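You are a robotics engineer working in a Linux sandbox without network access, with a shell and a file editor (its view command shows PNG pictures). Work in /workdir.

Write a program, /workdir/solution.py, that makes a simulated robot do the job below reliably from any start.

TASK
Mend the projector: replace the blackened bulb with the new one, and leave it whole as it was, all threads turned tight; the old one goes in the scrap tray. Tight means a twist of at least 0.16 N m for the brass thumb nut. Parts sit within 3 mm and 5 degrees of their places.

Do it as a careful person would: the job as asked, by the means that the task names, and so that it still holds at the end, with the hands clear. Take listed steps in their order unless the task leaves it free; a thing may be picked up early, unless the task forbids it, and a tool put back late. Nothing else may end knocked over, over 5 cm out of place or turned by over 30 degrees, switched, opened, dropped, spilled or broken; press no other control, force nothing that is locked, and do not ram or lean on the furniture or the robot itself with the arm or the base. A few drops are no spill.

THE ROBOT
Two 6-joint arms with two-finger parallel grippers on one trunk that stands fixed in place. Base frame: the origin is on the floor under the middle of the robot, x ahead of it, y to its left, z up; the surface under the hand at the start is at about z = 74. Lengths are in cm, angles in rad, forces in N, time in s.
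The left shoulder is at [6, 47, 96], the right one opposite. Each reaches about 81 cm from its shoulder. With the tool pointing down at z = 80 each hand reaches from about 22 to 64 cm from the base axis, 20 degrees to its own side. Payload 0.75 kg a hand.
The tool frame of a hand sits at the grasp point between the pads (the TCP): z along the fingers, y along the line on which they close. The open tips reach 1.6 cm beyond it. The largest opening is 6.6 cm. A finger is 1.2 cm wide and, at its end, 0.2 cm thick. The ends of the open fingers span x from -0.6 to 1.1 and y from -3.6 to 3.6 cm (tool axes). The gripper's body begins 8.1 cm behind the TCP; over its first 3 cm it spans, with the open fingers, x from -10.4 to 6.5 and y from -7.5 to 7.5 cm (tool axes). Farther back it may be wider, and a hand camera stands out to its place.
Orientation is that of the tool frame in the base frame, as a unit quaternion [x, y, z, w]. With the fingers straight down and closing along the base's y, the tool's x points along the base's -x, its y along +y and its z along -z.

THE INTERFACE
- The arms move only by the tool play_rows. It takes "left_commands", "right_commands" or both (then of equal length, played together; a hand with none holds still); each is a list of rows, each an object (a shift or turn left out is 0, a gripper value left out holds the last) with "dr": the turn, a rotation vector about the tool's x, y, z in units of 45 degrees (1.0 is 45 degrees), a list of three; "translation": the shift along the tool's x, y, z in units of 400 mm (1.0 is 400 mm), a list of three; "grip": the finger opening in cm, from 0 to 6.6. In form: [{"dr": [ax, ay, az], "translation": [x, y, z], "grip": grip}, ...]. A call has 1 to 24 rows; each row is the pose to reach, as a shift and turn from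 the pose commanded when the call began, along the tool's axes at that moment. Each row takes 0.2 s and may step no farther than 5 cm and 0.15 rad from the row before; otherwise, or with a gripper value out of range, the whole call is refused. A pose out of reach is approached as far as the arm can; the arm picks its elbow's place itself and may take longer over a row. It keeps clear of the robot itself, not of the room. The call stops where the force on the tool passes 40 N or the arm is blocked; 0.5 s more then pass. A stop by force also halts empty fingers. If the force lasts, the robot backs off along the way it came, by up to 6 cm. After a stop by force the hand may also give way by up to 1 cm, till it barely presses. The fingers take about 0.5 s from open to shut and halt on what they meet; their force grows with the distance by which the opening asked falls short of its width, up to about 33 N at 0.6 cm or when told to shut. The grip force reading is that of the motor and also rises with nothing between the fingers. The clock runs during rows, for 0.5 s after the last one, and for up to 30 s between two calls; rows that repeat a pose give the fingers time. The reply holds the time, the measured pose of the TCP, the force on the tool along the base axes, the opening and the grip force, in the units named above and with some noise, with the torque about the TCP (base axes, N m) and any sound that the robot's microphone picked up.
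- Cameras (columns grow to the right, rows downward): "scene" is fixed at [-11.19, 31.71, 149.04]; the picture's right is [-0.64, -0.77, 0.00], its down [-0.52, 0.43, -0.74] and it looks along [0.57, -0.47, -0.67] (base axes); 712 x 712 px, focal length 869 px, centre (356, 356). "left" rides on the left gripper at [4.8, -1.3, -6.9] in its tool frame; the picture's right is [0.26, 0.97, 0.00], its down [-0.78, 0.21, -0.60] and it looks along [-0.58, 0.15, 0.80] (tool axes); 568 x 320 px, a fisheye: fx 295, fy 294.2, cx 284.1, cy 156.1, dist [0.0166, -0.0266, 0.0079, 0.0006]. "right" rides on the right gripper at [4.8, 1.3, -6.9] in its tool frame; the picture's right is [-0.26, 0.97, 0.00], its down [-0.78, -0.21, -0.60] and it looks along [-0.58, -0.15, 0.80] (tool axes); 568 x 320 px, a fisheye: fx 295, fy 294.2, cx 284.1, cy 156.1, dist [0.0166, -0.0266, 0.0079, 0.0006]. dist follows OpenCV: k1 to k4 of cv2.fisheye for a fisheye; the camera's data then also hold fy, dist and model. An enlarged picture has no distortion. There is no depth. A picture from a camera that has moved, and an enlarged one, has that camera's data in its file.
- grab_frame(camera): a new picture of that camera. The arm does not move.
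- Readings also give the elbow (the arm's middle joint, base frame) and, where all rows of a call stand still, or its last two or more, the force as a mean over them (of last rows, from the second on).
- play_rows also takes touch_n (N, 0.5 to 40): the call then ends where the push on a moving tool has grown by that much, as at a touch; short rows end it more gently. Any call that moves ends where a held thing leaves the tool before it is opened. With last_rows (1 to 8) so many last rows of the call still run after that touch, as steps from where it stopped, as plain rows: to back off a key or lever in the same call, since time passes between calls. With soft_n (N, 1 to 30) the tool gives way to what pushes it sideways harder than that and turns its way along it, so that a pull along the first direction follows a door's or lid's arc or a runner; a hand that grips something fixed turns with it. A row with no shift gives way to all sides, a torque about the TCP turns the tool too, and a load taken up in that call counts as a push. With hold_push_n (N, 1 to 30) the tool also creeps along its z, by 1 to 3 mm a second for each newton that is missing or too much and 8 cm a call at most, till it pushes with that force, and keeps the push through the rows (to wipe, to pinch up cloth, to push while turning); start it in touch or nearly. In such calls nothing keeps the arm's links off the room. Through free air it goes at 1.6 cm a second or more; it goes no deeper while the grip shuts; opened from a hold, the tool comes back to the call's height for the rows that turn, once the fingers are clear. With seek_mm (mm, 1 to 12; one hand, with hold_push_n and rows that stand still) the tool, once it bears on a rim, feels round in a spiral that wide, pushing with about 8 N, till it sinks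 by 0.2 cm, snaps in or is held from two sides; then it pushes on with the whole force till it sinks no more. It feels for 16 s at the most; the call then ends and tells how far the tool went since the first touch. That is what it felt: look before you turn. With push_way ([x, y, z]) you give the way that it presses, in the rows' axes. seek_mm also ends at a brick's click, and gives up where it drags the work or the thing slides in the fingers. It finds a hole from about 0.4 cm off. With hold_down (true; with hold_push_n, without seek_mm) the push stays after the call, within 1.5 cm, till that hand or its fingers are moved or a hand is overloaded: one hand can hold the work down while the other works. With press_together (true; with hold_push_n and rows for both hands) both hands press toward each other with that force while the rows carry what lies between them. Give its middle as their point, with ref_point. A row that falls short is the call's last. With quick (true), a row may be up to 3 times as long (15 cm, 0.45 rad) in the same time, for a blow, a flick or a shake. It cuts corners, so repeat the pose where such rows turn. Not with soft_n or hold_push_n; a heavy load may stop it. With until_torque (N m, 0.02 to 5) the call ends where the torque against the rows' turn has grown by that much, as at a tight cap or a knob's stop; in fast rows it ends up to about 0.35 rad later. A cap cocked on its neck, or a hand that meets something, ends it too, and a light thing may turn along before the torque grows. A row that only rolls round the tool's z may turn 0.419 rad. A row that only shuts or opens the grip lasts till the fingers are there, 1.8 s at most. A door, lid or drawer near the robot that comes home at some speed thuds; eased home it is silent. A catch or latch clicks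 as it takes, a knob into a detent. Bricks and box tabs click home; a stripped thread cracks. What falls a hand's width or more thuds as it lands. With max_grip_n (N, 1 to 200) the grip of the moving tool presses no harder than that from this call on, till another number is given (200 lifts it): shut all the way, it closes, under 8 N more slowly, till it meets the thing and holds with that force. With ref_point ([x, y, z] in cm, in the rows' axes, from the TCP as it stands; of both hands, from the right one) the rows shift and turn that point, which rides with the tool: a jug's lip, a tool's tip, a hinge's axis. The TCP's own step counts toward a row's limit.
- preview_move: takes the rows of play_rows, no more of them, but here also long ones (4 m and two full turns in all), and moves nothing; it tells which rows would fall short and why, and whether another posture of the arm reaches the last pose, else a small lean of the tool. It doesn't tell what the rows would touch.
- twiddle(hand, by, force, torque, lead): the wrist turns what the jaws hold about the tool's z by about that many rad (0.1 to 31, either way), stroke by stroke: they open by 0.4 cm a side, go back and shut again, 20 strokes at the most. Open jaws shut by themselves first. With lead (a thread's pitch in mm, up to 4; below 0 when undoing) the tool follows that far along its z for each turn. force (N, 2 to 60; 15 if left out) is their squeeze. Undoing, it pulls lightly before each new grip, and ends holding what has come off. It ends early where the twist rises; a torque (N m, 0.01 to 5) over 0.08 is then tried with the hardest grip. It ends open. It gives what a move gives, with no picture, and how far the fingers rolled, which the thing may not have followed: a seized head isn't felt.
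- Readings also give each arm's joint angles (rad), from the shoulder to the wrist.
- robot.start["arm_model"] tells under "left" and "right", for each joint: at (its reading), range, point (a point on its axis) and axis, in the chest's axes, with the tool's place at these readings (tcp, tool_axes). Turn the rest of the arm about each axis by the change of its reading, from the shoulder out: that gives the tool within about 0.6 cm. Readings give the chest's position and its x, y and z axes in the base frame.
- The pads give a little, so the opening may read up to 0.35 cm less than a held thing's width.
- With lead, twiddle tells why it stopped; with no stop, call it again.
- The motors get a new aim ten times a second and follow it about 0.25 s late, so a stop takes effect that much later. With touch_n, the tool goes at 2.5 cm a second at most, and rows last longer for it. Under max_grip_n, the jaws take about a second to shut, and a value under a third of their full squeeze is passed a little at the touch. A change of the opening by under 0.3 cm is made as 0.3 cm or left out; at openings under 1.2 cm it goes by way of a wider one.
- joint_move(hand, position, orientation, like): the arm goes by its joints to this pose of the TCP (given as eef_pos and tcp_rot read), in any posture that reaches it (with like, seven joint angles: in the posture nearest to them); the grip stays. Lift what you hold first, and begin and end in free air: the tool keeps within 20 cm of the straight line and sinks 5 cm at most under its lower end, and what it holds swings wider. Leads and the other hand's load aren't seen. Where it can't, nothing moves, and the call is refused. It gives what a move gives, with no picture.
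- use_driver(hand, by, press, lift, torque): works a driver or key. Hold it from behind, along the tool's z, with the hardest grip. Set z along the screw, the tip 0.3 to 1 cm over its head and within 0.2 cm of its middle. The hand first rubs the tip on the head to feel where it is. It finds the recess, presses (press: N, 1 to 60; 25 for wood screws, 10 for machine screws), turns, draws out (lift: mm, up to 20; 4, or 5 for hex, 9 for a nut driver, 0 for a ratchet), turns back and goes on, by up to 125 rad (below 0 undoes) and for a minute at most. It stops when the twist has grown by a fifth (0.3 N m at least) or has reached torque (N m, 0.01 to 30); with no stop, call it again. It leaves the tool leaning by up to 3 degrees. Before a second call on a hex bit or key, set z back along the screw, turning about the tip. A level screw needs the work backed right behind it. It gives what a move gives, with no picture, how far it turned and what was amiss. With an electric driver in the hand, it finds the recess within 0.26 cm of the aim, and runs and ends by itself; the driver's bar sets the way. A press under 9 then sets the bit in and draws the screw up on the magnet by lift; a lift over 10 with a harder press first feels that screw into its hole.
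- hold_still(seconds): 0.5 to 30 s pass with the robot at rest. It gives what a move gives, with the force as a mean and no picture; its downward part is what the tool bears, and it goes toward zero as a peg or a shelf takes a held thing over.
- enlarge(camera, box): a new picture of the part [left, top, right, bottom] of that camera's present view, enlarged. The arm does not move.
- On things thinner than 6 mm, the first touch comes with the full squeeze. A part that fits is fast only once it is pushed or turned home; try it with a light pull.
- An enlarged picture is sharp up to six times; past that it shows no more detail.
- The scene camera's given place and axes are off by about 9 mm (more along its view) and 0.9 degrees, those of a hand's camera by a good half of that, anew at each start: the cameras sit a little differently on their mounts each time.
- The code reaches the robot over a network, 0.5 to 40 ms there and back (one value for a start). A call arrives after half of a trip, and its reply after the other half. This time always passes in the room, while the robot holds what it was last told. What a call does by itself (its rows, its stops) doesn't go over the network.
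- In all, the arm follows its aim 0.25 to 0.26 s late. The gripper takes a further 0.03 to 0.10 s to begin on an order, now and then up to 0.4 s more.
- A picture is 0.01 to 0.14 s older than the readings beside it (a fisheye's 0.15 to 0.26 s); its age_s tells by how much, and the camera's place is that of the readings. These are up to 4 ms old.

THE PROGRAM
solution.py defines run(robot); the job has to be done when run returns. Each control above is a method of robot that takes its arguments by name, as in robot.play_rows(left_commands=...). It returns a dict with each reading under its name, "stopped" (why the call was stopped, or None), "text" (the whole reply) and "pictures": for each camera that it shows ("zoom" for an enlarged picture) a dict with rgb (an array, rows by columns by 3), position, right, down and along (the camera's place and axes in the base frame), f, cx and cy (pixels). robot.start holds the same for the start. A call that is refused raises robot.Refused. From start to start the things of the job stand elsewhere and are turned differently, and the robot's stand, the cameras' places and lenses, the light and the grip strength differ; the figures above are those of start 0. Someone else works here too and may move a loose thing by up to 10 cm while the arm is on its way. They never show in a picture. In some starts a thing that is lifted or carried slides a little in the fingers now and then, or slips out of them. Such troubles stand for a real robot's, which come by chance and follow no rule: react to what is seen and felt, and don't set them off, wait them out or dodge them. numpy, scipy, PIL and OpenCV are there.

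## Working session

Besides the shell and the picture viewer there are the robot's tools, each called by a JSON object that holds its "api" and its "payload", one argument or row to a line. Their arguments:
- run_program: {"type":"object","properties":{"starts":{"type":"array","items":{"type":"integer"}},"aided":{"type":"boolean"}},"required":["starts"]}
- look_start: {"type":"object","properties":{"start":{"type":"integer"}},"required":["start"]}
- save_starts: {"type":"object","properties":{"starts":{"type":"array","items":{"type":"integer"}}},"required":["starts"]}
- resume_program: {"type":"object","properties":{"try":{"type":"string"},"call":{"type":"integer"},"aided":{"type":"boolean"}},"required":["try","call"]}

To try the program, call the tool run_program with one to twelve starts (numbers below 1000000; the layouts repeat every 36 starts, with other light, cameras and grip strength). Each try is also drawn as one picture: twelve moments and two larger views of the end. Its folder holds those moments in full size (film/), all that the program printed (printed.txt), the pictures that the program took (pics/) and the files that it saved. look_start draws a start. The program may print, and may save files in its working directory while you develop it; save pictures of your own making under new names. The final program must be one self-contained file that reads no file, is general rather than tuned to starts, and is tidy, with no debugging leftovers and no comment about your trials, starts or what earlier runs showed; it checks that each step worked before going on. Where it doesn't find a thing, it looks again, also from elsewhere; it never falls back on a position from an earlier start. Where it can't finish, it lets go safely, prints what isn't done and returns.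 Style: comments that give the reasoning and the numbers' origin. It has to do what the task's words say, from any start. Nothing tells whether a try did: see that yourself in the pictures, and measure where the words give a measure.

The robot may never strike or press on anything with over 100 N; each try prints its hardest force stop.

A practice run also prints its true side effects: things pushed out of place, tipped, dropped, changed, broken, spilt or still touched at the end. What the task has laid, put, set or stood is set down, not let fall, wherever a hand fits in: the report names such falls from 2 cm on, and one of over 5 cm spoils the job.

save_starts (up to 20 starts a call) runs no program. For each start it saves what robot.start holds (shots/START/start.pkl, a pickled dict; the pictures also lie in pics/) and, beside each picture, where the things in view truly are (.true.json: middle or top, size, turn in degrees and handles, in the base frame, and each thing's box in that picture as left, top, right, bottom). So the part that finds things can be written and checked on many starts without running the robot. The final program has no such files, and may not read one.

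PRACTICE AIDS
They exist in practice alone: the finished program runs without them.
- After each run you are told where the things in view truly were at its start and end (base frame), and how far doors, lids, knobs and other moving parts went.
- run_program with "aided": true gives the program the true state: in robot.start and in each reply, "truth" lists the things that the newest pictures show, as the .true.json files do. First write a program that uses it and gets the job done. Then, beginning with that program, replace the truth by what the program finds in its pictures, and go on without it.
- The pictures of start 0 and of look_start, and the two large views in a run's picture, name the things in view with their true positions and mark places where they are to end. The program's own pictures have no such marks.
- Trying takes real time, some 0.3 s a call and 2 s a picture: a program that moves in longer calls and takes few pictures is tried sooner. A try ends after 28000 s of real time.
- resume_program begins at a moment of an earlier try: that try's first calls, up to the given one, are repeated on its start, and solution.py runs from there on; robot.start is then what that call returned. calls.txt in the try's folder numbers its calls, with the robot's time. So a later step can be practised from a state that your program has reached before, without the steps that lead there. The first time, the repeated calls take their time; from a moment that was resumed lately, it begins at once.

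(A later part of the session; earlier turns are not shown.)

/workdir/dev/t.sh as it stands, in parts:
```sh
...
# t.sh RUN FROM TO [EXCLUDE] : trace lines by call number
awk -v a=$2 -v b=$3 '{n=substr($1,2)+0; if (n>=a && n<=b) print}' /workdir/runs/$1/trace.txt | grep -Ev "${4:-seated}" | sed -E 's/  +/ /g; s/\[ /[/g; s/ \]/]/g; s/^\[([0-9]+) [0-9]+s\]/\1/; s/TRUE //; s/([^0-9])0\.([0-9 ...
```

{"api": "run_program", "payload": {
  "starts": [40,41,43,44,54,49,63,48,55,74,71,62],
  "aided": true
}}

```text
start 40: the program ran to its end; ended at 1461 s after 818 calls; force stops 0; side effects: none; picture: runs/021_start40/film.png
truly, at the start (base frame, cm): louvred cover middle [41.7, 2.9, 84.3], turned -90.0 degrees; new bulb middle [34.5, -9.2, 76.3], turned -111.0 degrees; brass thumb nut middle [41.7, 0.1, 89.9], turned -90.0 degrees; scrap tray top [41.7, -17.8, 75.4], turned -90.0 degrees; projector middle [41.7, 9.9, 82.6], turned -90.0 degrees; scrap tray middle [41.7, -17.8, 76.1], turned -90.0 degrees; short lap board middle [41.7, 8.5, 75.4], turned -90.0 degrees; projector leaflet middle [65.0, -1.9, 87.3], turned -90.0 degrees
truly, at the end (base frame, cm): louvred cover middle [41.5, 1.2, 84.3], turned -88.0 degrees; brass thumb nut middle [41.6, -1.5, 89.9], turned 163.0 degrees; blackened bulb middle [42.1, -17.7, 76.7], turned 89.0 degrees; scrap tray top [41.7, -17.8, 75.4], turned -90.0 degrees
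Could not stand the new bulb in the socket: stopped in row 5 (right hand): the held thing left the tool
Could not put the nut on the stud: stopped in row 6 (left hand): the held thing left the tool
Could not back off: stopped in row 1 (left hand): the held thing left the tool
Could not turn the nut tight: the fingers shut to 1.4 cm on the nut
Could not back off: stopped in row 3 (left hand): the held thing left the tool
The projector is mended.

start 41: the program ran to its end; ended at 343 s after 167 calls; force stops 0; side effects: none; picture: runs/021_start41/film.png
truly, at the start (base frame, cm): louvred cover middle [41.7, 7.9, 84.3], turned -90.0 degrees; new bulb middle [48.9, -3.3, 76.3], turned 117.0 degrees; brass thumb nut middle [41.7, 5.1, 89.9], turned -90.0 degrees; scrap tray top [32.7, -8.5, 75.4], turned -117.0 degrees; projector middle [41.7, 14.9, 82.6], turned -90.0 degrees; short lap board middle [41.7, 13.5, 75.4], turned -90.0 degrees; scrap tray middle [32.7, -8.5, 76.1], turned -117.0 degrees; projector leaflet middle [69.1, 7.4, 87.3], turned -100.0 degrees
truly, at the end (base frame, cm): louvred cover middle [41.4, 7.2, 84.3], turned -83.0 degrees; new bulb middle [48.8, -3.0, 76.3], turned 117.0 degrees; brass thumb nut middle [40.0, 6.1, 89.9], turned -63.0 degrees; scrap tray top [32.8, -8.6, 75.4], turned -117.0 degrees; projector middle [40.5, 14.1, 82.6], turned -83.0 degrees
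Could not set the nut aside: the left arm cannot bring the nut to its place
Could not set the nut aside: the left arm cannot bring the nut to its place
Could not set the nut aside: the left arm cannot bring the nut to its place
Could not set the nut aside: the left arm cannot bring the nut to its place
Could not set the nut aside: the left arm cannot bring the nut to its place
Could not set the nut down: the left arm cannot bring the nut to its place
Not done: set the nut aside; set the cover aside; set the heat glass aside; pull the old bulb; lay the old bulb in the tray; stand the new bulb in the socket; press the new bulb home; put the heat glass back; put the cover back; put the nut on the stud; turn the nut tight.

start 43: the program ran to its end; ended at 1240 s after 676 calls; force stops 0; side effects: none; picture: runs/021_start43/film.png
truly, at the start (base frame, cm): louvred cover middle [41.7, 7.9, 84.3], turned -90.0 degrees; new bulb middle [49.7, -5.0, 76.2], turned -55.0 degrees; brass thumb nut middle [41.7, 5.1, 89.9], turned -90.0 degrees; scrap tray top [34.1, -9.9, 75.4], turned 174.0 degrees; scrap tray middle [34.1, -9.9, 76.1], turned 174.0 degrees; projector middle [41.7, 14.9, 82.6], turned -90.0 degrees; short lap board middle [41.7, 13.5, 75.4], turned -90.0 degrees
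truly, at the end (base frame, cm): louvred cover middle [41.5, 7.8, 84.3], turned -91.0 degrees; brass thumb nut middle [41.6, 5.0, 89.9], turned -130.0 degrees; blackened bulb middle [34.3, -9.3, 76.7], turned 15.0 degrees; scrap tray top [34.1, -9.9, 75.4], turned 174.0 degrees; projector middle [41.6, 14.8, 82.6], turned -90.0 degrees
Could not stand the new bulb in the socket: the new bulb is not where it was
The projector is mended.

start 44: the program ran to its end; ended at 603 s after 316 calls; force stops 0; side effects: none; picture: runs/021_start44/film.png
truly, at the start (base frame, cm): louvred cover middle [36.7, 2.9, 84.3], turned -90.0 degrees; new bulb middle [31.4, -11.1, 76.3], turned -22.0 degrees; brass thumb nut middle [36.7, 0.1, 89.9], turned -90.0 degrees; scrap tray top [41.9, -17.6, 75.4], turned -78.0 degrees; projector middle [36.7, 9.9, 82.6], turned -90.0 degrees; scrap tray middle [41.9, -17.6, 76.1], turned -78.0 degrees; short lap board middle [36.7, 8.5, 75.4], turned -90.0 degrees; projector leaflet middle [64.9, 2.3, 87.3], turned -102.0 degrees
truly, at the end (base frame, cm): green heat glass middle [30.2, 30.1, 79.3], turned -120.0 degrees; louvred cover middle [39.7, 33.0, 79.9], turned -135.0 degrees; new bulb middle [31.4, -11.1, 76.3], turned -22.0 degrees; brass thumb nut middle [30.0, 36.2, 75.7], turned 44.0 degrees; blackened bulb middle [24.4, 35.8, 75.2], turned -38.0 degrees; scrap tray top [41.9, -17.6, 75.4], turned -78.0 degrees
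Could not unscrew the nut: stopped in row 7 (left hand): the held thing left the tool
Could not lay the old bulb in the tray: the left arm cannot bring the old bulb to its place
Could not lay the old bulb in the tray: the left arm cannot bring the old bulb to its place
Could not lay the old bulb in the tray: the left arm cannot bring the old bulb to its place
Could not lay the old bulb in the tray: the left arm cannot bring the old bulb to its place
Could not lay the old bulb in the tray: the left arm cannot bring the old bulb to its place
Not done: find the old bulb; lay the old bulb in the tray; stand the new bulb in the socket; press the new bulb home; put the heat glass back; put the cover back; put the nut on the stud; turn the nut tight.

start 54: the program ran to its end; ended at 1474 s after 805 calls; force stops 1, the hardest at 40 N; side effects: none; picture: runs/021_start54/film.png
truly, at the start (base frame, cm): louvred cover middle [51.7, 12.9, 84.3], turned -90.0 degrees; new bulb middle [50.8, 4.3, 76.2], turned -91.0 degrees; brass thumb nut middle [51.7, 10.1, 89.9], turned -90.0 degrees; scrap tray top [54.2, -9.1, 75.4], turned 33.0 degrees; scrap tray middle [54.2, -9.1, 76.1], turned 33.0 degrees; projector middle [51.7, 19.9, 82.6], turned -90.0 degrees; short lap board middle [51.7, 18.5, 75.4], turned -90.0 degrees
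truly, at the end (base frame, cm): louvred cover middle [51.4, 12.4, 84.3], turned -91.0 degrees; brass thumb nut middle [51.3, 9.6, 89.9], turned -34.0 degrees; blackened bulb middle [54.5, -9.0, 76.7], turned -147.0 degrees; scrap tray top [54.5, -9.3, 75.4], turned 33.0 degrees
Could not turn the nut tight: stopped in row 1 (left hand): the held thing left the tool
Could not turn the nut tight: stopped in row 12 (left hand): the held thing left the tool
Could not turn the nut tight: stopped in row 5 (left hand): the held thing left the tool
Could not turn the nut tight: stopped in row 6 (left hand): the force on the tool passed its limit at 40 N (the readings are from after the stop)
Could not turn the nut tight: stopped in row 6 (left hand): the held thing left the tool
Not done: turn the nut tight.

start 49: the program ran to its end; ended at 1197 s after 633 calls; force stops 0; side effects: none; picture: runs/021_start49/film.png
truly, at the start (base frame, cm): louvred cover middle [41.7, 2.9, 84.3], turned -90.0 degrees; new bulb middle [34.0, -7.2, 76.2], turned 60.0 degrees; brass thumb nut middle [41.7, 0.1, 89.9], turned -90.0 degrees; scrap tray top [50.2, -14.7, 75.4], turned -58.0 degrees; projector middle [41.7, 9.9, 82.6], turned -90.0 degrees; scrap tray middle [50.2, -14.7, 76.1], turned -58.0 degrees; short lap board middle [41.7, 8.5, 75.4], turned -90.0 degrees
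truly, at the end (base frame, cm): louvred cover middle [41.2, 2.9, 84.3], turned -92.0 degrees; brass thumb nut middle [41.1, 0.0, 89.9], turned -109.0 degrees; blackened bulb middle [50.4, -14.7, 76.7], turned -56.0 degrees; scrap tray top [50.3, -14.7, 75.4], turned -58.0 degrees
Could not turn the nut tight: stopped in row 10 (left hand): the held thing left the tool
The projector is mended.

start 63: the program ran to its end; ended at 1219 s after 653 calls; force stops 0; side effects: none; picture: runs/021_start63/film.png
truly, at the start (base frame, cm): louvred cover middle [41.7, 2.9, 84.3], turned -90.0 degrees; new bulb middle [50.6, -8.8, 76.2], turned -26.0 degrees; brass thumb nut middle [41.7, 0.1, 89.9], turned -90.0 degrees; scrap tray top [43.3, -17.0, 75.4], turned 109.0 degrees; projector middle [41.7, 9.9, 82.6], turned -90.0 degrees; scrap tray middle [43.3, -17.0, 76.1], turned 109.0 degrees; short lap board middle [41.7, 8.5, 75.4], turned -90.0 degrees; projector leaflet middle [72.4, 3.6, 87.3], turned -98.0 degrees
truly, at the end (base frame, cm): louvred cover middle [41.0, 2.8, 84.3], turned -92.0 degrees; brass thumb nut middle [40.9, 0.0, 89.9], turned -138.0 degrees; blackened bulb middle [43.1, -17.3, 76.7], turned -71.0 degrees; scrap tray top [43.3, -17.0, 75.4], turned 109.0 degrees
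The projector is mended.

start 48: the program ran to its end; ended at 1515 s after 831 calls; force stops 0; side effects: none; picture: runs/021_start48/film.png
truly, at the start (base frame, cm): louvred cover middle [46.7, 7.9, 84.3], turned -90.0 degrees; new bulb middle [55.0, -1.9, 76.2], turned -106.0 degrees; brass thumb nut middle [46.7, 5.1, 89.9], turned -90.0 degrees; scrap tray top [39.8, -11.0, 75.4], turned 176.0 degrees; projector middle [46.7, 14.9, 82.6], turned -90.0 degrees; scrap tray middle [39.8, -11.0, 76.1], turned 176.0 degrees; short lap board middle [46.7, 13.5, 75.4], turned -90.0 degrees
truly, at the end (base frame, cm): louvred cover middle [45.0, 7.6, 84.3], turned -96.0 degrees; brass thumb nut middle [44.8, 4.8, 89.9], turned -147.0 degrees; blackened bulb middle [41.0, -12.3, 76.7], turned -9.0 degrees; scrap tray top [39.9, -11.1, 75.4], turned 176.0 degrees
Could not unscrew the nut: stopped in row 12 (left hand): the held thing left the tool
Could not unscrew the nut: stopped in row 14 (left hand): the held thing left the tool
Could not turn the nut tight: stopped in row 15 (left hand): the held thing left the tool
The projector is mended.

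start 55: the program ran to its end; ended at 1287 s after 701 calls; force stops 0; side effects: none; picture: runs/021_start55/film.png
truly, at the start (base frame, cm): louvred cover middle [51.7, 12.9, 84.3], turned -90.0 degrees; new bulb middle [61.1, 10.3, 76.2], turned 70.0 degrees; brass thumb nut middle [51.7, 10.1, 89.9], turned -90.0 degrees; scrap tray top [51.7, -7.8, 75.4], turned -90.0 degrees; projector middle [51.7, 19.9, 82.6], turned -90.0 degrees; scrap tray middle [51.7, -7.8, 76.1], turned -90.0 degrees; short lap board middle [51.7, 18.5, 75.4], turned -90.0 degrees
truly, at the end (base frame, cm): louvred cover middle [51.3, 12.8, 84.3], turned -91.0 degrees; brass thumb nut middle [51.2, 9.9, 89.9], turned 56.0 degrees; blackened bulb middle [52.1, -8.0, 76.7], turned 73.0 degrees; scrap tray top [51.8, -7.9, 75.4], turned -90.0 degrees; projector middle [51.5, 19.7, 82.6], turned -92.0 degrees
Could not unscrew the nut: stopped in row 7 (left hand): the held thing left the tool
Could not turn the nut tight: stopped in row 14 (left hand): the held thing left the tool
Could not turn the nut tight: the fingers shut to 0.0 cm on the nut
The projector is mended.

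start 74: the program ran to its end; ended at 1166 s after 625 calls; force stops 0; side effects: none; picture: runs/021_start74/film.png
truly, at the start (base frame, cm): louvred cover middle [36.7, 7.9, 84.3], turned -90.0 degrees; new bulb middle [38.4, -0.2, 76.2], turned -92.0 degrees; brass thumb nut middle [36.7, 5.1, 89.9], turned -90.0 degrees; scrap tray top [38.5, -11.4, 75.4], turned -91.0 degrees; projector middle [36.7, 14.9, 82.6], turned -90.0 degrees; scrap tray middle [38.5, -11.4, 76.1], turned -91.0 degrees; short lap board middle [36.7, 13.5, 75.4], turned -90.0 degrees; projector leaflet middle [62.2, 16.2, 87.3], turned -78.0 degrees
truly, at the end (base frame, cm): louvred cover middle [36.5, 7.9, 84.3], turned -91.0 degrees; brass thumb nut middle [36.4, 5.1, 89.9], turned -99.0 degrees; blackened bulb middle [38.1, -11.4, 76.7], turned 69.0 degrees; scrap tray top [38.5, -11.4, 75.4], turned -91.0 degrees; projector middle [36.5, 14.9, 82.6], turned -91.0 degrees
The projector is mended.

start 71: the program ran to its end; ended at 1332 s after 713 calls; force stops 0; side effects: none; picture: runs/021_start71/film.png
truly, at the start (base frame, cm): louvred cover middle [41.7, 17.9, 84.3], turned -90.0 degrees; new bulb middle [45.8, 5.0, 76.2], turned -174.0 degrees; brass thumb nut middle [41.7, 15.1, 89.9], turned -90.0 degrees; scrap tray top [41.7, -2.8, 75.4], turned -90.0 degrees; scrap tray middle [41.7, -2.8, 76.1], turned -90.0 degrees; projector middle [41.7, 24.9, 82.6], turned -90.0 degrees; short lap board middle [41.7, 23.5, 75.4], turned -90.0 degrees; projector leaflet middle [69.7, 14.5, 87.3], turned -107.0 degrees
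truly, at the end (base frame, cm): louvred cover middle [41.6, 17.7, 84.3], turned -91.0 degrees; brass thumb nut middle [41.6, 15.0, 89.9], turned -20.0 degrees; blackened bulb middle [41.4, -3.6, 76.7], turned -90.0 degrees; scrap tray top [41.8, -2.9, 75.4], turned -90.0 degrees; projector middle [41.7, 24.8, 82.6], turned -91.0 degrees; short lap board middle [41.8, 23.4, 75.4], turned -90.0 degrees
Could not put the heat glass back: stopped in row 5 (left hand): the held thing left the tool
Could not put the nut on the stud: the projector is not where it was
The projector is mended.

start 62: the program ran to its end; ended at 590 s after 296 calls; force stops 0; side effects: none; picture: runs/021_start62/film.png
truly, at the start (base frame, cm): louvred cover middle [36.7, 2.9, 84.3], turned -90.0 degrees; new bulb middle [41.8, -4.7, 76.2], turned 77.0 degrees; brass thumb nut middle [36.7, 0.1, 89.9], turned -90.0 degrees; scrap tray top [36.7, -17.8, 75.4], turned -90.0 degrees; projector middle [36.7, 9.9, 82.6], turned -90.0 degrees; scrap tray middle [36.7, -17.8, 76.1], turned -90.0 degrees; short lap board middle [36.7, 8.5, 75.4], turned -90.0 degrees; projector leaflet middle [63.2, -5.1, 87.3], turned -81.0 degrees
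truly, at the end (base frame, cm): green heat glass middle [30.3, 30.1, 79.3], turned -30.0 degrees; louvred cover middle [40.0, 33.0, 79.9], turned -136.0 degrees; new bulb middle [41.8, -4.7, 76.3], turned 77.0 degrees; brass thumb nut middle [30.2, 36.0, 75.7], turned 34.0 degrees; blackened bulb middle [24.4, 36.3, 75.2], turned -26.0 degrees; scrap tray top [36.7, -17.8, 75.4], turned -90.0 degrees; scrap tray middle [36.7, -17.8, 76.1], turned -90.0 degrees
Could not lay the old bulb in the tray: the left arm cannot bring the old bulb to its place
Could not lay the old bulb in the tray: the left arm cannot bring the old bulb to its place
Could not lay the old bulb in the tray: the left arm cannot bring the old bulb to its place
Could not lay the old bulb in the tray: the left arm cannot bring the old bulb to its place
Could not lay the old bulb in the tray: the left arm cannot bring the old bulb to its place
Not done: find the old bulb; lay the old bulb in the tray; stand the new bulb in the socket; press the new bulb home; put the heat glass back; put the cover back; put the nut on the stud; turn the nut tight.
```

```bash
cd /workdir && cat > dev/n.sh <<'EOF'
#!/bin/bash
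# n.sh RUN FROM TO : nut-turning lines
awk -v a=$2 -v b=$3 '{n=substr($1,2)+0; if (n>=a && n<=b) print}' /workdir/runs/$1/trace.txt | grep -E "spun|pull |pinch nut|TROUBLE|=====|wrench|load nut" | sed -E 's/  +/ /g; s/\[ /[/g; s/ \]/]/g; s/^\[([0-9]+) [0-9]+s\]/\1/; s/TRUE //; s/ err.*//; s/([^0-9])0\.([0-9])/\1.\2/g; s/ lag [^ ]*//; s/in thing //; s/ d \[[^]]*\] \[[^]]*\]//' | cut -c1-${W:-130}
EOF
chmod +x dev/n.sh; echo 41; dev/n.sh 021_start41 100 160 | head -14; echo 48; dev/n.sh 021_start48 50 200 | head -30
```

```text
41
101 spun left 2.843 twist -.047 F [-1.7 .8 .5] w 2.52 pad [.02 -.1 .65] [0. 0. 90.3] y128 t0
111 pinch nut 2.56 pad [.07 -0. .81]
113 spun left 2.847 twist -.109 F [1.5 -2.5 4.] w 2.56 pad [.06 -.04 .88] [0. 0. 90.4] y94 t0
123 pinch nut 2.56 pad [-.11 .06 .59]
125 spun left 2.843 twist -.087 F [1.2 .2 4.3] w 2.56 pad [-.01 .13 .61] [0. 0. 90.5] y59 t0
133 pinch nut 2.56 pad [-.23 .14 .12]
135 spun left 1.478 twist -.015 F [-1. 0. -.5] w 2.48 pad [.2 .22 -.06] [0. 0. 90.5] y-69 t0
138 pull True [91.08, 91.61, 91.93] [-.2 .2 91.4] y-69 t1
140 load nut OK 28 28 .92 w 2.45 [-.3 .5 94.1] y-69 t2
140 ===== 3 set the nut aside
140 TROUBLE the left arm cannot bring the nut to its place
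143 ===== 3 set the nut aside
143 TROUBLE the left arm cannot bring the nut to its place
146 ===== 3 set the nut aside
48
56 ===== 1 find the tray and the new bulb
62 ===== 2 unscrew the nut
81 pinch nut 2.52 pad [-0. .02 .78]
83 spun left 2.843 twist -.098 F [3.2 -4.3 1.7] w 2.52 pad [-.03 .02 .87] [0. 0. 90.] y-124 t0
89 pinch nut 2.5 pad [.04 -.04 .71]
91 spun left 2.847 twist -.073 F [7.8 -7.3 6.7] w 2.48 pad [0. -.07 .8] [0. 0. 90.1] y-164 t0
98 pinch nut 2.52 pad [-.11 .07 .66]
100 spun left 2.845 twist -.043 F [-6.4 7.1 -2.4] w 2.52 pad [-.07 .17 .74] [0. 0. 90.2] y161 t0
106 pinch nut 2.52 pad [.01 .01 1.11]
108 TROUBLE stopped in row 12 (left hand): the held thing left the tool
111 ===== 2 unscrew the nut
130 pinch nut 2.54 pad [.04 0. .78]
132 spun left 2.848 twist -.053 F [-3.1 3.4 1.2] w 2.52 pad [.03 .04 .68] [0. 0. 90.4] y-16 t0
142 pinch nut 2.52 pad [.12 -.06 .71]
144 spun left 2.838 twist -.073 F [4. -5. 2.6] w 2.52 pad [.04 -.05 1.13] [0. 0. 90.5] y-50 t0
153 pinch nut 2.57 pad [-.14 .11 .99]
154 TROUBLE stopped in row 14 (left hand): the held thing left the tool
157 ===== 2 unscrew the nut
173 pinch nut 2.48 pad [.15 -.06 .16]
175 spun left 2.850 twist -.060 F [-5.9 7. -.1] w 2.48 pad [.04 -.11 .23] [-.1 0. 90.8] y-16 t1
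182 pinch nut 2.48 pad [-.03 .04 .29]
184 spun left 1.497 twist -.029 F [-.3 -.4 .6] w 2.48 pad [.09 .09 .13] [0. 0. 90.6] y-124 t3
187 pull True [91.58, 92.04, 92.64] [-.1 .1 91.8] y-123 t3
189 load nut OK 29 29 .92 w 2.45 [-.2 .3 93.4] y-123 t3
191 load nut OK 28 29 .93 w 2.45 [-.2 .2 94.3] y-123 t4
191 ===== 3 set the nut aside
195 load nut OK 29 29 .86 w 2.45 [-6.2 35.9 78.5] y57 t1
```

```bash
cd /workdir && wc -l src/*.py && cat src/f_job.py
```

```text
   349 src/a_geo.py
   419 src/b_arm.py
   144 src/c_things.py
   365 src/d_room.py
   269 src/e_job.py
   405 src/f_job.py
    10 src/mk.py
   119 src/z_dev.py
  2080 total


# ------------------------------------------------------------------ the job

STROKE = 2.85  # the last joint turns the nut between these readings, plus and minus
TIGHT = 0.16  # N m, as the task asks


class Job(Handler):
    """The steps. Each goes on from whatever state it finds, so that it can be called again after trouble."""

    surveyed = snapped = tight = False
    undone = 0.0  # cm that the nut has been turned up the stud

    def recall(self):
        for thing in self.things:
            if thing.lost:
                self.find(thing)

    def holder(self, thing):
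        return thing.parent if thing.parent in self.arms else None

    def seats(self, thing):
        seat = [(0.0, self.projector.T @ thing.seat)]
        return seat if thing is self.cover else spins(seat)

    # The nut.

    def round_nut(self, arm, roll, above=0.0):
        """The most upright pose with the pads round the nut and the last joint at the reading roll; and its lean."""
        # The higher the nut, the deeper it is taken, so that it may slide a little once it is carried.
        point = apply(self.nut.T, (0, 0, 0.7 - 0.4 * self.undone + above))
        home = heading(arm.shoulder - point)
        for lean in np.arange(0, 30, 0.5) * DEG:
            frame = pose(tipped(home, lean), point)
            q = arm.posture(frame @ pads_at((0, 0, 0), home + np.pi, CENTRED))
            if q is not None:
                return frame @ pads_at((0, 0, 0), home + np.pi - arm.clockwise * (roll - q[5]), CENTRED), lean
        return None, np.inf

    def come_to_nut(self, way):
        """Brings the fingers of the better placed arm round the nut, ready to turn it (way 1 tightens)."""
        arm = min(self.arms, key=lambda arm: self.round_nut(arm, 0)[1] + (1.5 * DEG if arm.side == "right" else 0))
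        roll = -way * arm.clockwise * STROKE
        self.rest(self.other(arm))
        self.travel(arm, self.round_nut(arm, roll, 1 + HOVER)[0])
        if not self.sight(self.look(arm, OPEN), self.nut, 2.0):
            self.projector.lost = True
            raise Trouble("the projector is not where it was")
        arm.grip(GRASPS["nut"][0].opening)
        arm.move(self.round_nut(arm, roll, 1.5)[0])
        self.sight(self.look(arm), self.nut, 0.4)
        arm.settle(self.round_nut(arm, roll, 1.5)[0], across=0.1)
        # Fingers that land on the nut stop 0.9 cm short.
        if arm.advance(self.round_nut(arm, roll)[0], 0.5) > 0.8:
            raise Trouble("the fingers met something short of the nut")
        return arm

    def grip_nut(self, arm, squeeze):
        """Centres the pads on the nut, so that they do not shove the projector, and shuts them."""
        if not self.sight(self.look(arm), self.nut, 0.5):
            self.projector.lost = True
            raise Trouble("the nut is not where it was")
        arm.settle(self.round_nut(arm, arm.q[5])[0], across=0.1)
        self.pinch(arm, self.nut, GRASPS["nut"][0], squeeze)

    def turn_nut(self, arm, angle):
        """Turns the gripped nut by an angle (above 0 tightens), and reckons how far that moved it along the stud."""
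        before = arm.q[5]
        middle = apply(inv(arm.T) @ self.nut.T, (0, 0, 0.7)) * [1, 0, 1]
        arm.spin(before + angle * arm.clockwise, middle)
        undone = np.clip(self.undone - 0.1 * (arm.q[5] - before) * arm.clockwise / (2 * np.pi), 0, THREAD)
        self.nut.local[2, 3] += undone - self.undone
        self.undone = undone

    def wind_back(self, arm, way):
        arm.grip(GRASPS["nut"][0].opening)
        arm.roll(-way * arm.clockwise * STROKE)

    def comes_off(self, arm):
        """Pulls at the nut till it rises or the pull reads 8 N, and tells whether it rose. Friction
        alone reads up to 4.5 N; at 13 N the projector's end lifts."""
        arm.grip(0, HARD)
        start = arm.T
        for height in np.arange(0.75, 2.2, 0.35):
            arm.move(shift(0, 0, height) @ start, 2.0, False)
            rise = arm.T[2, 3] - start[2, 3]
            if arm.force[2] < -8:
                break
            if rise > 0.75:
                self.nut.local[2, 3] += rise
                return True
        arm.move(start, 2.0, False)
        return False

    def unscrew(self):
        arm = self.come_to_nut(-1)
        for _ in range(12):
            # Only breaking it loose takes a hard grip; a light one drags the projector less.
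            self.grip_nut(arm, HARD if self.undone < 0.1 else 12)
            # Turned on when it is off its thread, the nut jams on the stud; so it is tried every eighth of a turn.
            while self.undone < THREAD or not self.comes_off(arm):
                room = STROKE + arm.q[5] * arm.clockwise
                if room < 0.3:
                    break
                self.turn_nut(arm, -min(room, (THREAD - self.undone) * 20 * np.pi + 0.05 if self.undone < THREAD else 0.8))
            else:
                return self.lift(arm, self.nut)
            self.wind_back(arm, -1)
        raise Trouble("the nut does not come off")

    def twist(self, arm):
        """The torque against tightening in N m, less the 0.04 that the last joint takes when it runs free."""
        return -arm.torque @ arm.chain(arm.q)[0][:3, 2] - 0.04

    def wrench(self, arm):
        """Turns the nut on in small steps with the hardest grip, till the twist is well over TIGHT or
        the pads slip. Gives the twist, as a mean since one reading is off by about 0.03 N m."""
        arm.grip(0, 200)
        twists = []
        for step in range(20):
            arm.roll(arm.aim[5] + 0.025 * arm.clockwise)
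            twists.append(self.twist(arm))
            twist = np.mean(twists[-4:])
            if (step > 2 and twist > 1.5 * TIGHT) or (step > 4 and twist < 0.3 * TIGHT):
                break
        arm.roll(arm.q[5])
        return twist

    def tighten(self):
        arm = self.come_to_nut(1)
        for _ in range(12):
            # The strokes are made with so light a grip that the pads slip once the nut is down.
            self.grip_nut(arm, 9)
            if self.undone < 0.02:
                self.tight = self.wrench(arm) > TIGHT
                if self.tight:
                    return self.let_go(arm, GRASPS["nut"][0])
                arm.grip(0, 9)
            self.turn_nut(arm, min(STROKE - arm.q[5] * arm.clockwise, self.undone * 20 * np.pi + 1.5))
            self.wind_back(arm, 1)
        raise Trouble("the nut does not get tight")

    def takes_thread(self, arm):
        """Gives the held nut a part of a turn and a pull. It is too near to tell by its height whether it is
        on the stud or only on the stud's tip, from where it would fall."""
        nut, held = self.nut, self.nut.local
        nut.set(self.projector.T @ nut.seat @ shift(0, 0, THREAD), self.projector)
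        self.undone = THREAD
        self.turn_nut(arm, np.clip(STROKE - arm.q[5] * arm.clockwise, 0.1, 1.6))
        if self.comes_off(arm):
            nut.parent, nut.local = arm, held
        return nut.parent is self.projector

    # Cover, glass and nut, off and on.

    def set_aside(self, thing):
        """Sets a part down, if it can at the board's far end, out of the way of bulbs and tray."""
        spots = self.spots(thing, {self.nut: (-6, 36), self.cover: (6, 30)}.get(thing, (-6, 29)))
        goals = spots[:150] if thing is self.cover else spins(spots, 30)
        if isinstance(thing, Bulb):
            goals += spins(self.sloping(spots), 30)
        if not self.holder(thing):
            self.take(self.plan(thing, GRASPS[thing.name], goals), thing)
        arm = self.holder(thing)
        self.set_down(arm, self.carry(arm, goals, HOVER))

    def put_back(self, thing, leeway):
        projector = self.projector
        plan = self.plan(thing, GRASPS[thing.name], self.seats(thing), thing.lift)
        if plan.arm:
            # The load will hide the seat, so the empty hand looks at it first, turned as it will be there.
            _, goal = self.cheapest(plan.arm, thing, self.seats(thing), plan.grasp, thing.lift)
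            tool = goal @ plan.grasp.T
            T = self.vantage(plan.arm, apply(projector.T, (0, 5, 0)), 18, heading(-tool[:3, 0]))
            self.rest(self.other(plan.arm))
            self.travel(plan.arm, shift(0, 0, 8) @ tool if T is None else T)
            self.sight_projector(plan.arm)
        self.take(plan, thing)
        self.insert(plan.arm, inv(projector.T) @ self.carry(plan.arm, self.seats(thing), thing.lift), leeway)
        thing.set(projector.T @ thing.seat, projector)
        self.let_go(plan.arm, thing.grasp)

    def start_nut(self):
        nut = self.nut
        self.take(self.plan(nut, GRASPS["nut"], self.seats(nut), nut.lift), nut)
        arm = self.holder(nut)
        # The last joint must be left room to start the nut on its thread.
        postures = [(T, arm.posture(T @ inv(nut.local))) for _, T in self.seats(nut)]
        goals = [(3.0 * (q[5] * arm.clockwise > STROKE - 1.6), T) for T, q in postures if q is not None]
        goal = inv(self.projector.T) @ self.carry(arm, goals, nut.lift)
        self.sight_projector(arm)
        self.insert(arm, goal, 0.8, self.takes_thread)
        self.let_go(arm, nut.grasp)

    def sight_projector(self, arm):
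        if not self.sight(self.look(arm, OPEN), self.projector, 1.5):
            self.projector.lost = True
            raise Trouble("the projector is not where it was")

    # The bulbs.

    def hold_down(self, arm):
        """Presses the lamp plate beside the stud with shut fingers. Unheld, the projector lifts at 11 N."""
        home, solids, options = heading(arm.shoulder - self.projector.T[:3, 3]), self.obstacles(), []
        for x, lean, swing, yaw in itertools.product((-1.5, 1.5), (35, 43, 50, 57), (-30, -15, 0, 15, 30), range(0, 360, 30)):
            T = pose(tipped(home + swing * DEG, lean * DEG) @ tool_down(yaw * DEG), apply(self.projector.T, (x, -0.75, 0))) @ shift(*-PAD)
            T = shift(0, 0, self.projector.T[2, 3] + 0.6 - apply(T, finger_pair(0))[:, 2].min()) @ T
            # The other hand will need the room over the bulb.
            room = np.hypot(*(apply(T, BODY) - self.old.T[:3, 3])[:, :2].T).min()
            if room > 7:
                options.append((self.strain(arm, T, 0, solids, 14) + 25 / room, T))
        cost, T = min(options, key=lambda option: option[0], default=(np.inf, None))
        if cost == np.inf:
            raise Trouble(f"the {arm.side} hand cannot hold the projector down")
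        local = inv(self.projector.T) @ T
        self.rest(self.other(arm))
        self.travel(arm, T @ shift(0, 0, -6))
        self.sight(self.look(arm, OPEN), self.projector, 1.5)
        arm.grip(0, 5)
        arm.move(shift(0, 0, 0.6) @ self.projector.T @ local, 4.0)
        arm.settle(shift(0, 0, 0.6) @ self.projector.T @ local, across=0.12)
        if arm.advance(shift(0, 0, -1.5) @ self.projector.T @ local) < 0.2:
            raise Trouble("the fingers did not meet the lamp plate")
        self.pressing = arm
        arm.push(-14)

    def stop_pressing(self):
        arm, self.pressing = self.pressing, None
        if arm:
            arm.push(0)
            arm.move(shift(0, 0, 1) @ arm.T, 2.0, False)
            arm.move(arm.T @ shift(0, 0, -5), 5.0, False)

    def pull_old(self):
        bulb, grasps = self.old, GRASPS["standing bulb"]
        puller = self.plan(bulb, grasps).arm or self.arms[0]
        self.hold_down(self.other(puller))
        plan = self.plan(bulb, grasps, spins(self.sloping(self.tray_places()), 20))
        self.approach(plan if plan.arm else self.plan(bulb, grasps), bulb)
        self.pinch(puller, bulb, grasps[0], 28)
        start, seated, self.link.heard = puller.T, inv(puller.T) @ bulb.T, ""
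        for force in range(8, 37, 4):
            puller.push(force)
            if "pop" in self.link.heard or puller.T[2, 3] - start[2, 3] > 1.6:
                break
        else:
            puller.push(0)
            raise Trouble("the old bulb does not come out")
        bulb.parent, bulb.local = puller, pinched(seated)
        puller.move(shift(0, 0, max(bulb.lift, puller.T[2, 3] - start[2, 3])) @ start, 4.0, False)
        self.stop_pressing()
        self.check_load(puller)

    def relay(self, bulb, grasps, goals, lift):
        """Lays a bulb where a hand can take it on to the goals."""
        stations = self.way_stations(bulb, grasps, goals, lift)
        if not self.holder(bulb):
            plan = self.plan(bulb, GRASPS["lying bulb"], spins(stations))
            # The leaflet mostly stands well behind its bound, and it is light.
            if plan.arm is None:
                self.leaflet_x += 3
                plan = self.plan(bulb, GRASPS["lying bulb"], spins(stations))
            self.take(plan, bulb)
        arm = self.holder(bulb)
        self.set_down(arm, self.carry(arm, spins(stations) + spins(self.sloping(stations), 20), HOVER))
        self.recall()

    def scrap_old(self):
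        bulb, tray = self.old, self.tray
        for _ in range(3):
            if not self.holder(bulb):
                if self.in_tray(bulb.T):
                    return
                plan = self.plan(bulb, GRASPS["lying bulb"], spins(self.tray_places()))
                self.take(plan, bulb)
            arm = self.holder(bulb)
            goals = spins(self.tray_places()) + spins(self.sloping(self.tray_places()))
            if self.cheapest(arm, bulb, goals, bulb.grasp._replace(T=inv(bulb.local)), HOVER)[1] is None:
                self.relay(bulb, GRASPS["lying bulb"], spins(self.tray_places()), HOVER)
                continue
            goal = inv(tray.T) @ self.carry(arm, goals, HOVER + 1.5)
            if not self.sight(self.look(arm), tray, 0.6):
                self.find(tray)
                goals = spins(self.tray_places()) + spins(self.sloping(self.tray_places()))
                goal = inv(tray.T) @ self.carry(arm, goals, HOVER + 1.5)
            self.set_down(arm, tray.T @ goal)
            self.find(tray)
            self.find(bulb)
        if not self.in_tray(bulb.T):
            raise Trouble("the old bulb is not in the tray")

    def stand_new(self):
        bulb, grasps, projector = self.new, GRASPS["bulb to stand"], self.projector
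        plan = None if self.holder(bulb) else self.plan(bulb, grasps, self.seats(bulb), bulb.lift)
        # At this cost the fingers would pass within about 2 mm of something.
        if plan is None or plan.cost > 6:
            self.relay(bulb, grasps, self.seats(bulb), bulb.lift)
            plan = self.plan(bulb, grasps, self.seats(bulb), bulb.lift)
        self.take(plan, bulb)
        goal = inv(projector.T) @ self.carry(plan.arm, self.seats(bulb), bulb.lift)
        self.sight_projector(plan.arm)
        self.insert(plan.arm, goal, 0.9)
        bulb.set(projector.T @ bulb.seat, projector)
        self.let_go(plan.arm, bulb.grasp)

    def press_new(self):
        bulb = self.new
        plan = self.plan(bulb, GRASPS["standing bulb"])
        self.approach(plan, bulb)
        self.pinch(plan.arm, bulb, plan.grasp, 28)
        for force in range(8, 33, 4):
            plan.arm.push(-force)
            self.snapped = "snap" in self.link.heard
            if self.snapped:
                break
        plan.arm.push(0)
        self.let_go(plan.arm, plan.grasp)
        if not self.snapped:
            raise Trouble("the new bulb did not snap home")

    # The whole.

    def recover(self):
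        """After trouble: notes what has slipped out, opens the empty hands a little and backs off."""
        self.pressing = None
        for arm in self.arms:
            arm.play([arm.q + arm.band.mean(0)])
            if self.load(arm) and not self.holds(arm):
                self.lose(self.load(arm))
            if self.load(arm) is None and arm.width < OPEN - 0.3:
                arm.grip(min(arm.width + 1.2, OPEN))
        for arm in self.arms:
            load = self.load(arm)
            if load and self.above_seat(load) is not None:
                arm.move(shift(0, 0, max(load.lift - self.above_seat(load), 0.1)) @ arm.T, 4.0, False)
                continue
            ways = [way for way in self.ways_out(arm, arm.q, self.scene(arm)) if len(way) == 4]
            if ways and arm.T[2, 3] < 95:
                arm.follow(ways[0 if load else -1], False)

    def unload(self, arm):
        """Gets rid of what a hand still holds: at a free place, or else on whatever is below it."""
        thing = self.load(arm)
        if thing and not attempt(self, f"set the {thing.name} down", lambda: self.set_aside(thing)) and self.load(arm):
            arm.advance(shift(0, 0, TABLE - arm.T[2, 3]) @ arm.T, 0.6)
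            thing.set(thing.T)
            self.let_go(arm, thing.grasp, EZ)

    def to_do(self):
        """The steps that are left as things stand, each with its name."""
        projector, nut, cover, glass, old, new = self.projector, self.nut, self.cover, self.glass, self.old, self.new
        unmended = not self.snapped
        scrapped = old.parent is None and not old.lost and self.in_tray(old.T)
        lost = [thing.name for thing in self.things if thing.lost]

        def in_the_way(thing):
            """A part that is still held after trouble is set down too, to be taken afresh."""
            return self.holder(thing) or (unmended and not thing.lost and thing.T[2, 3] > BOARD + thing.foot + 3)

        steps = [(not self.surveyed, "calibrate the arms on the projector", self.survey),
                 (lost, "find the " + " and the ".join(lost), self.recall),
                 (unmended and nut.parent is projector, "unscrew the nut", self.unscrew),
                 (in_the_way(nut), "set the nut aside", lambda: self.set_aside(nut)),
                 (in_the_way(cover), "set the cover aside", lambda: self.set_aside(cover)),
                 (in_the_way(glass), "set the heat glass aside", lambda: self.set_aside(glass)),
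                 (old.parent is projector, "pull the old bulb", self.pull_old),
                 (not scrapped, "lay the old bulb in the tray", self.scrap_old),
                 (new.parent is not projector, "stand the new bulb in the socket", self.stand_new),
                 (unmended, "press the new bulb home", self.press_new),
                 (unmended or glass.parent is not projector, "put the heat glass back", lambda: self.put_back(glass, 0.25)),
                 (unmended or cover.parent is not projector, "put the cover back", lambda: self.put_back(cover, 0.35)),
                 (unmended or nut.parent is not projector, "put the nut on the stud", self.start_nut),
                 (not self.tight, "turn the nut tight", self.tighten)]
        return [(name, step) for due, name, step in steps if due]


def attempt(job, name, step):
    """Runs a step. After trouble of any kind the hands back off. Tells whether all went well."""
    try:
        step()
        return True
    except Exception as trouble:
        print(f"Could not {name}: {trouble}")
    try:
        job.recover()
    except Trouble as trouble:
        print(f"Could not back off: {trouble}")
    return False


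def run(robot):
    job, failures = Job(robot), Counter()
    # Fourteen steps do it when nothing goes wrong.
    for _ in range(60):
        steps = job.to_do()
        if not steps or failures[steps[0][0]] >= 5:
            break
        failures[steps[0][0]] += not attempt(job, *steps[0])
    for arm in job.arms:
        attempt(job, f"empty the {arm.side} hand", lambda: job.unload(arm))
    for arm in job.arms:
        attempt(job, f"take the {arm.side} hand away", lambda: job.rest(arm))
    left = [name for name, _ in job.to_do()]
    print("Not done: " + "; ".join(left) + "." if left else "The projector is mended.")
```

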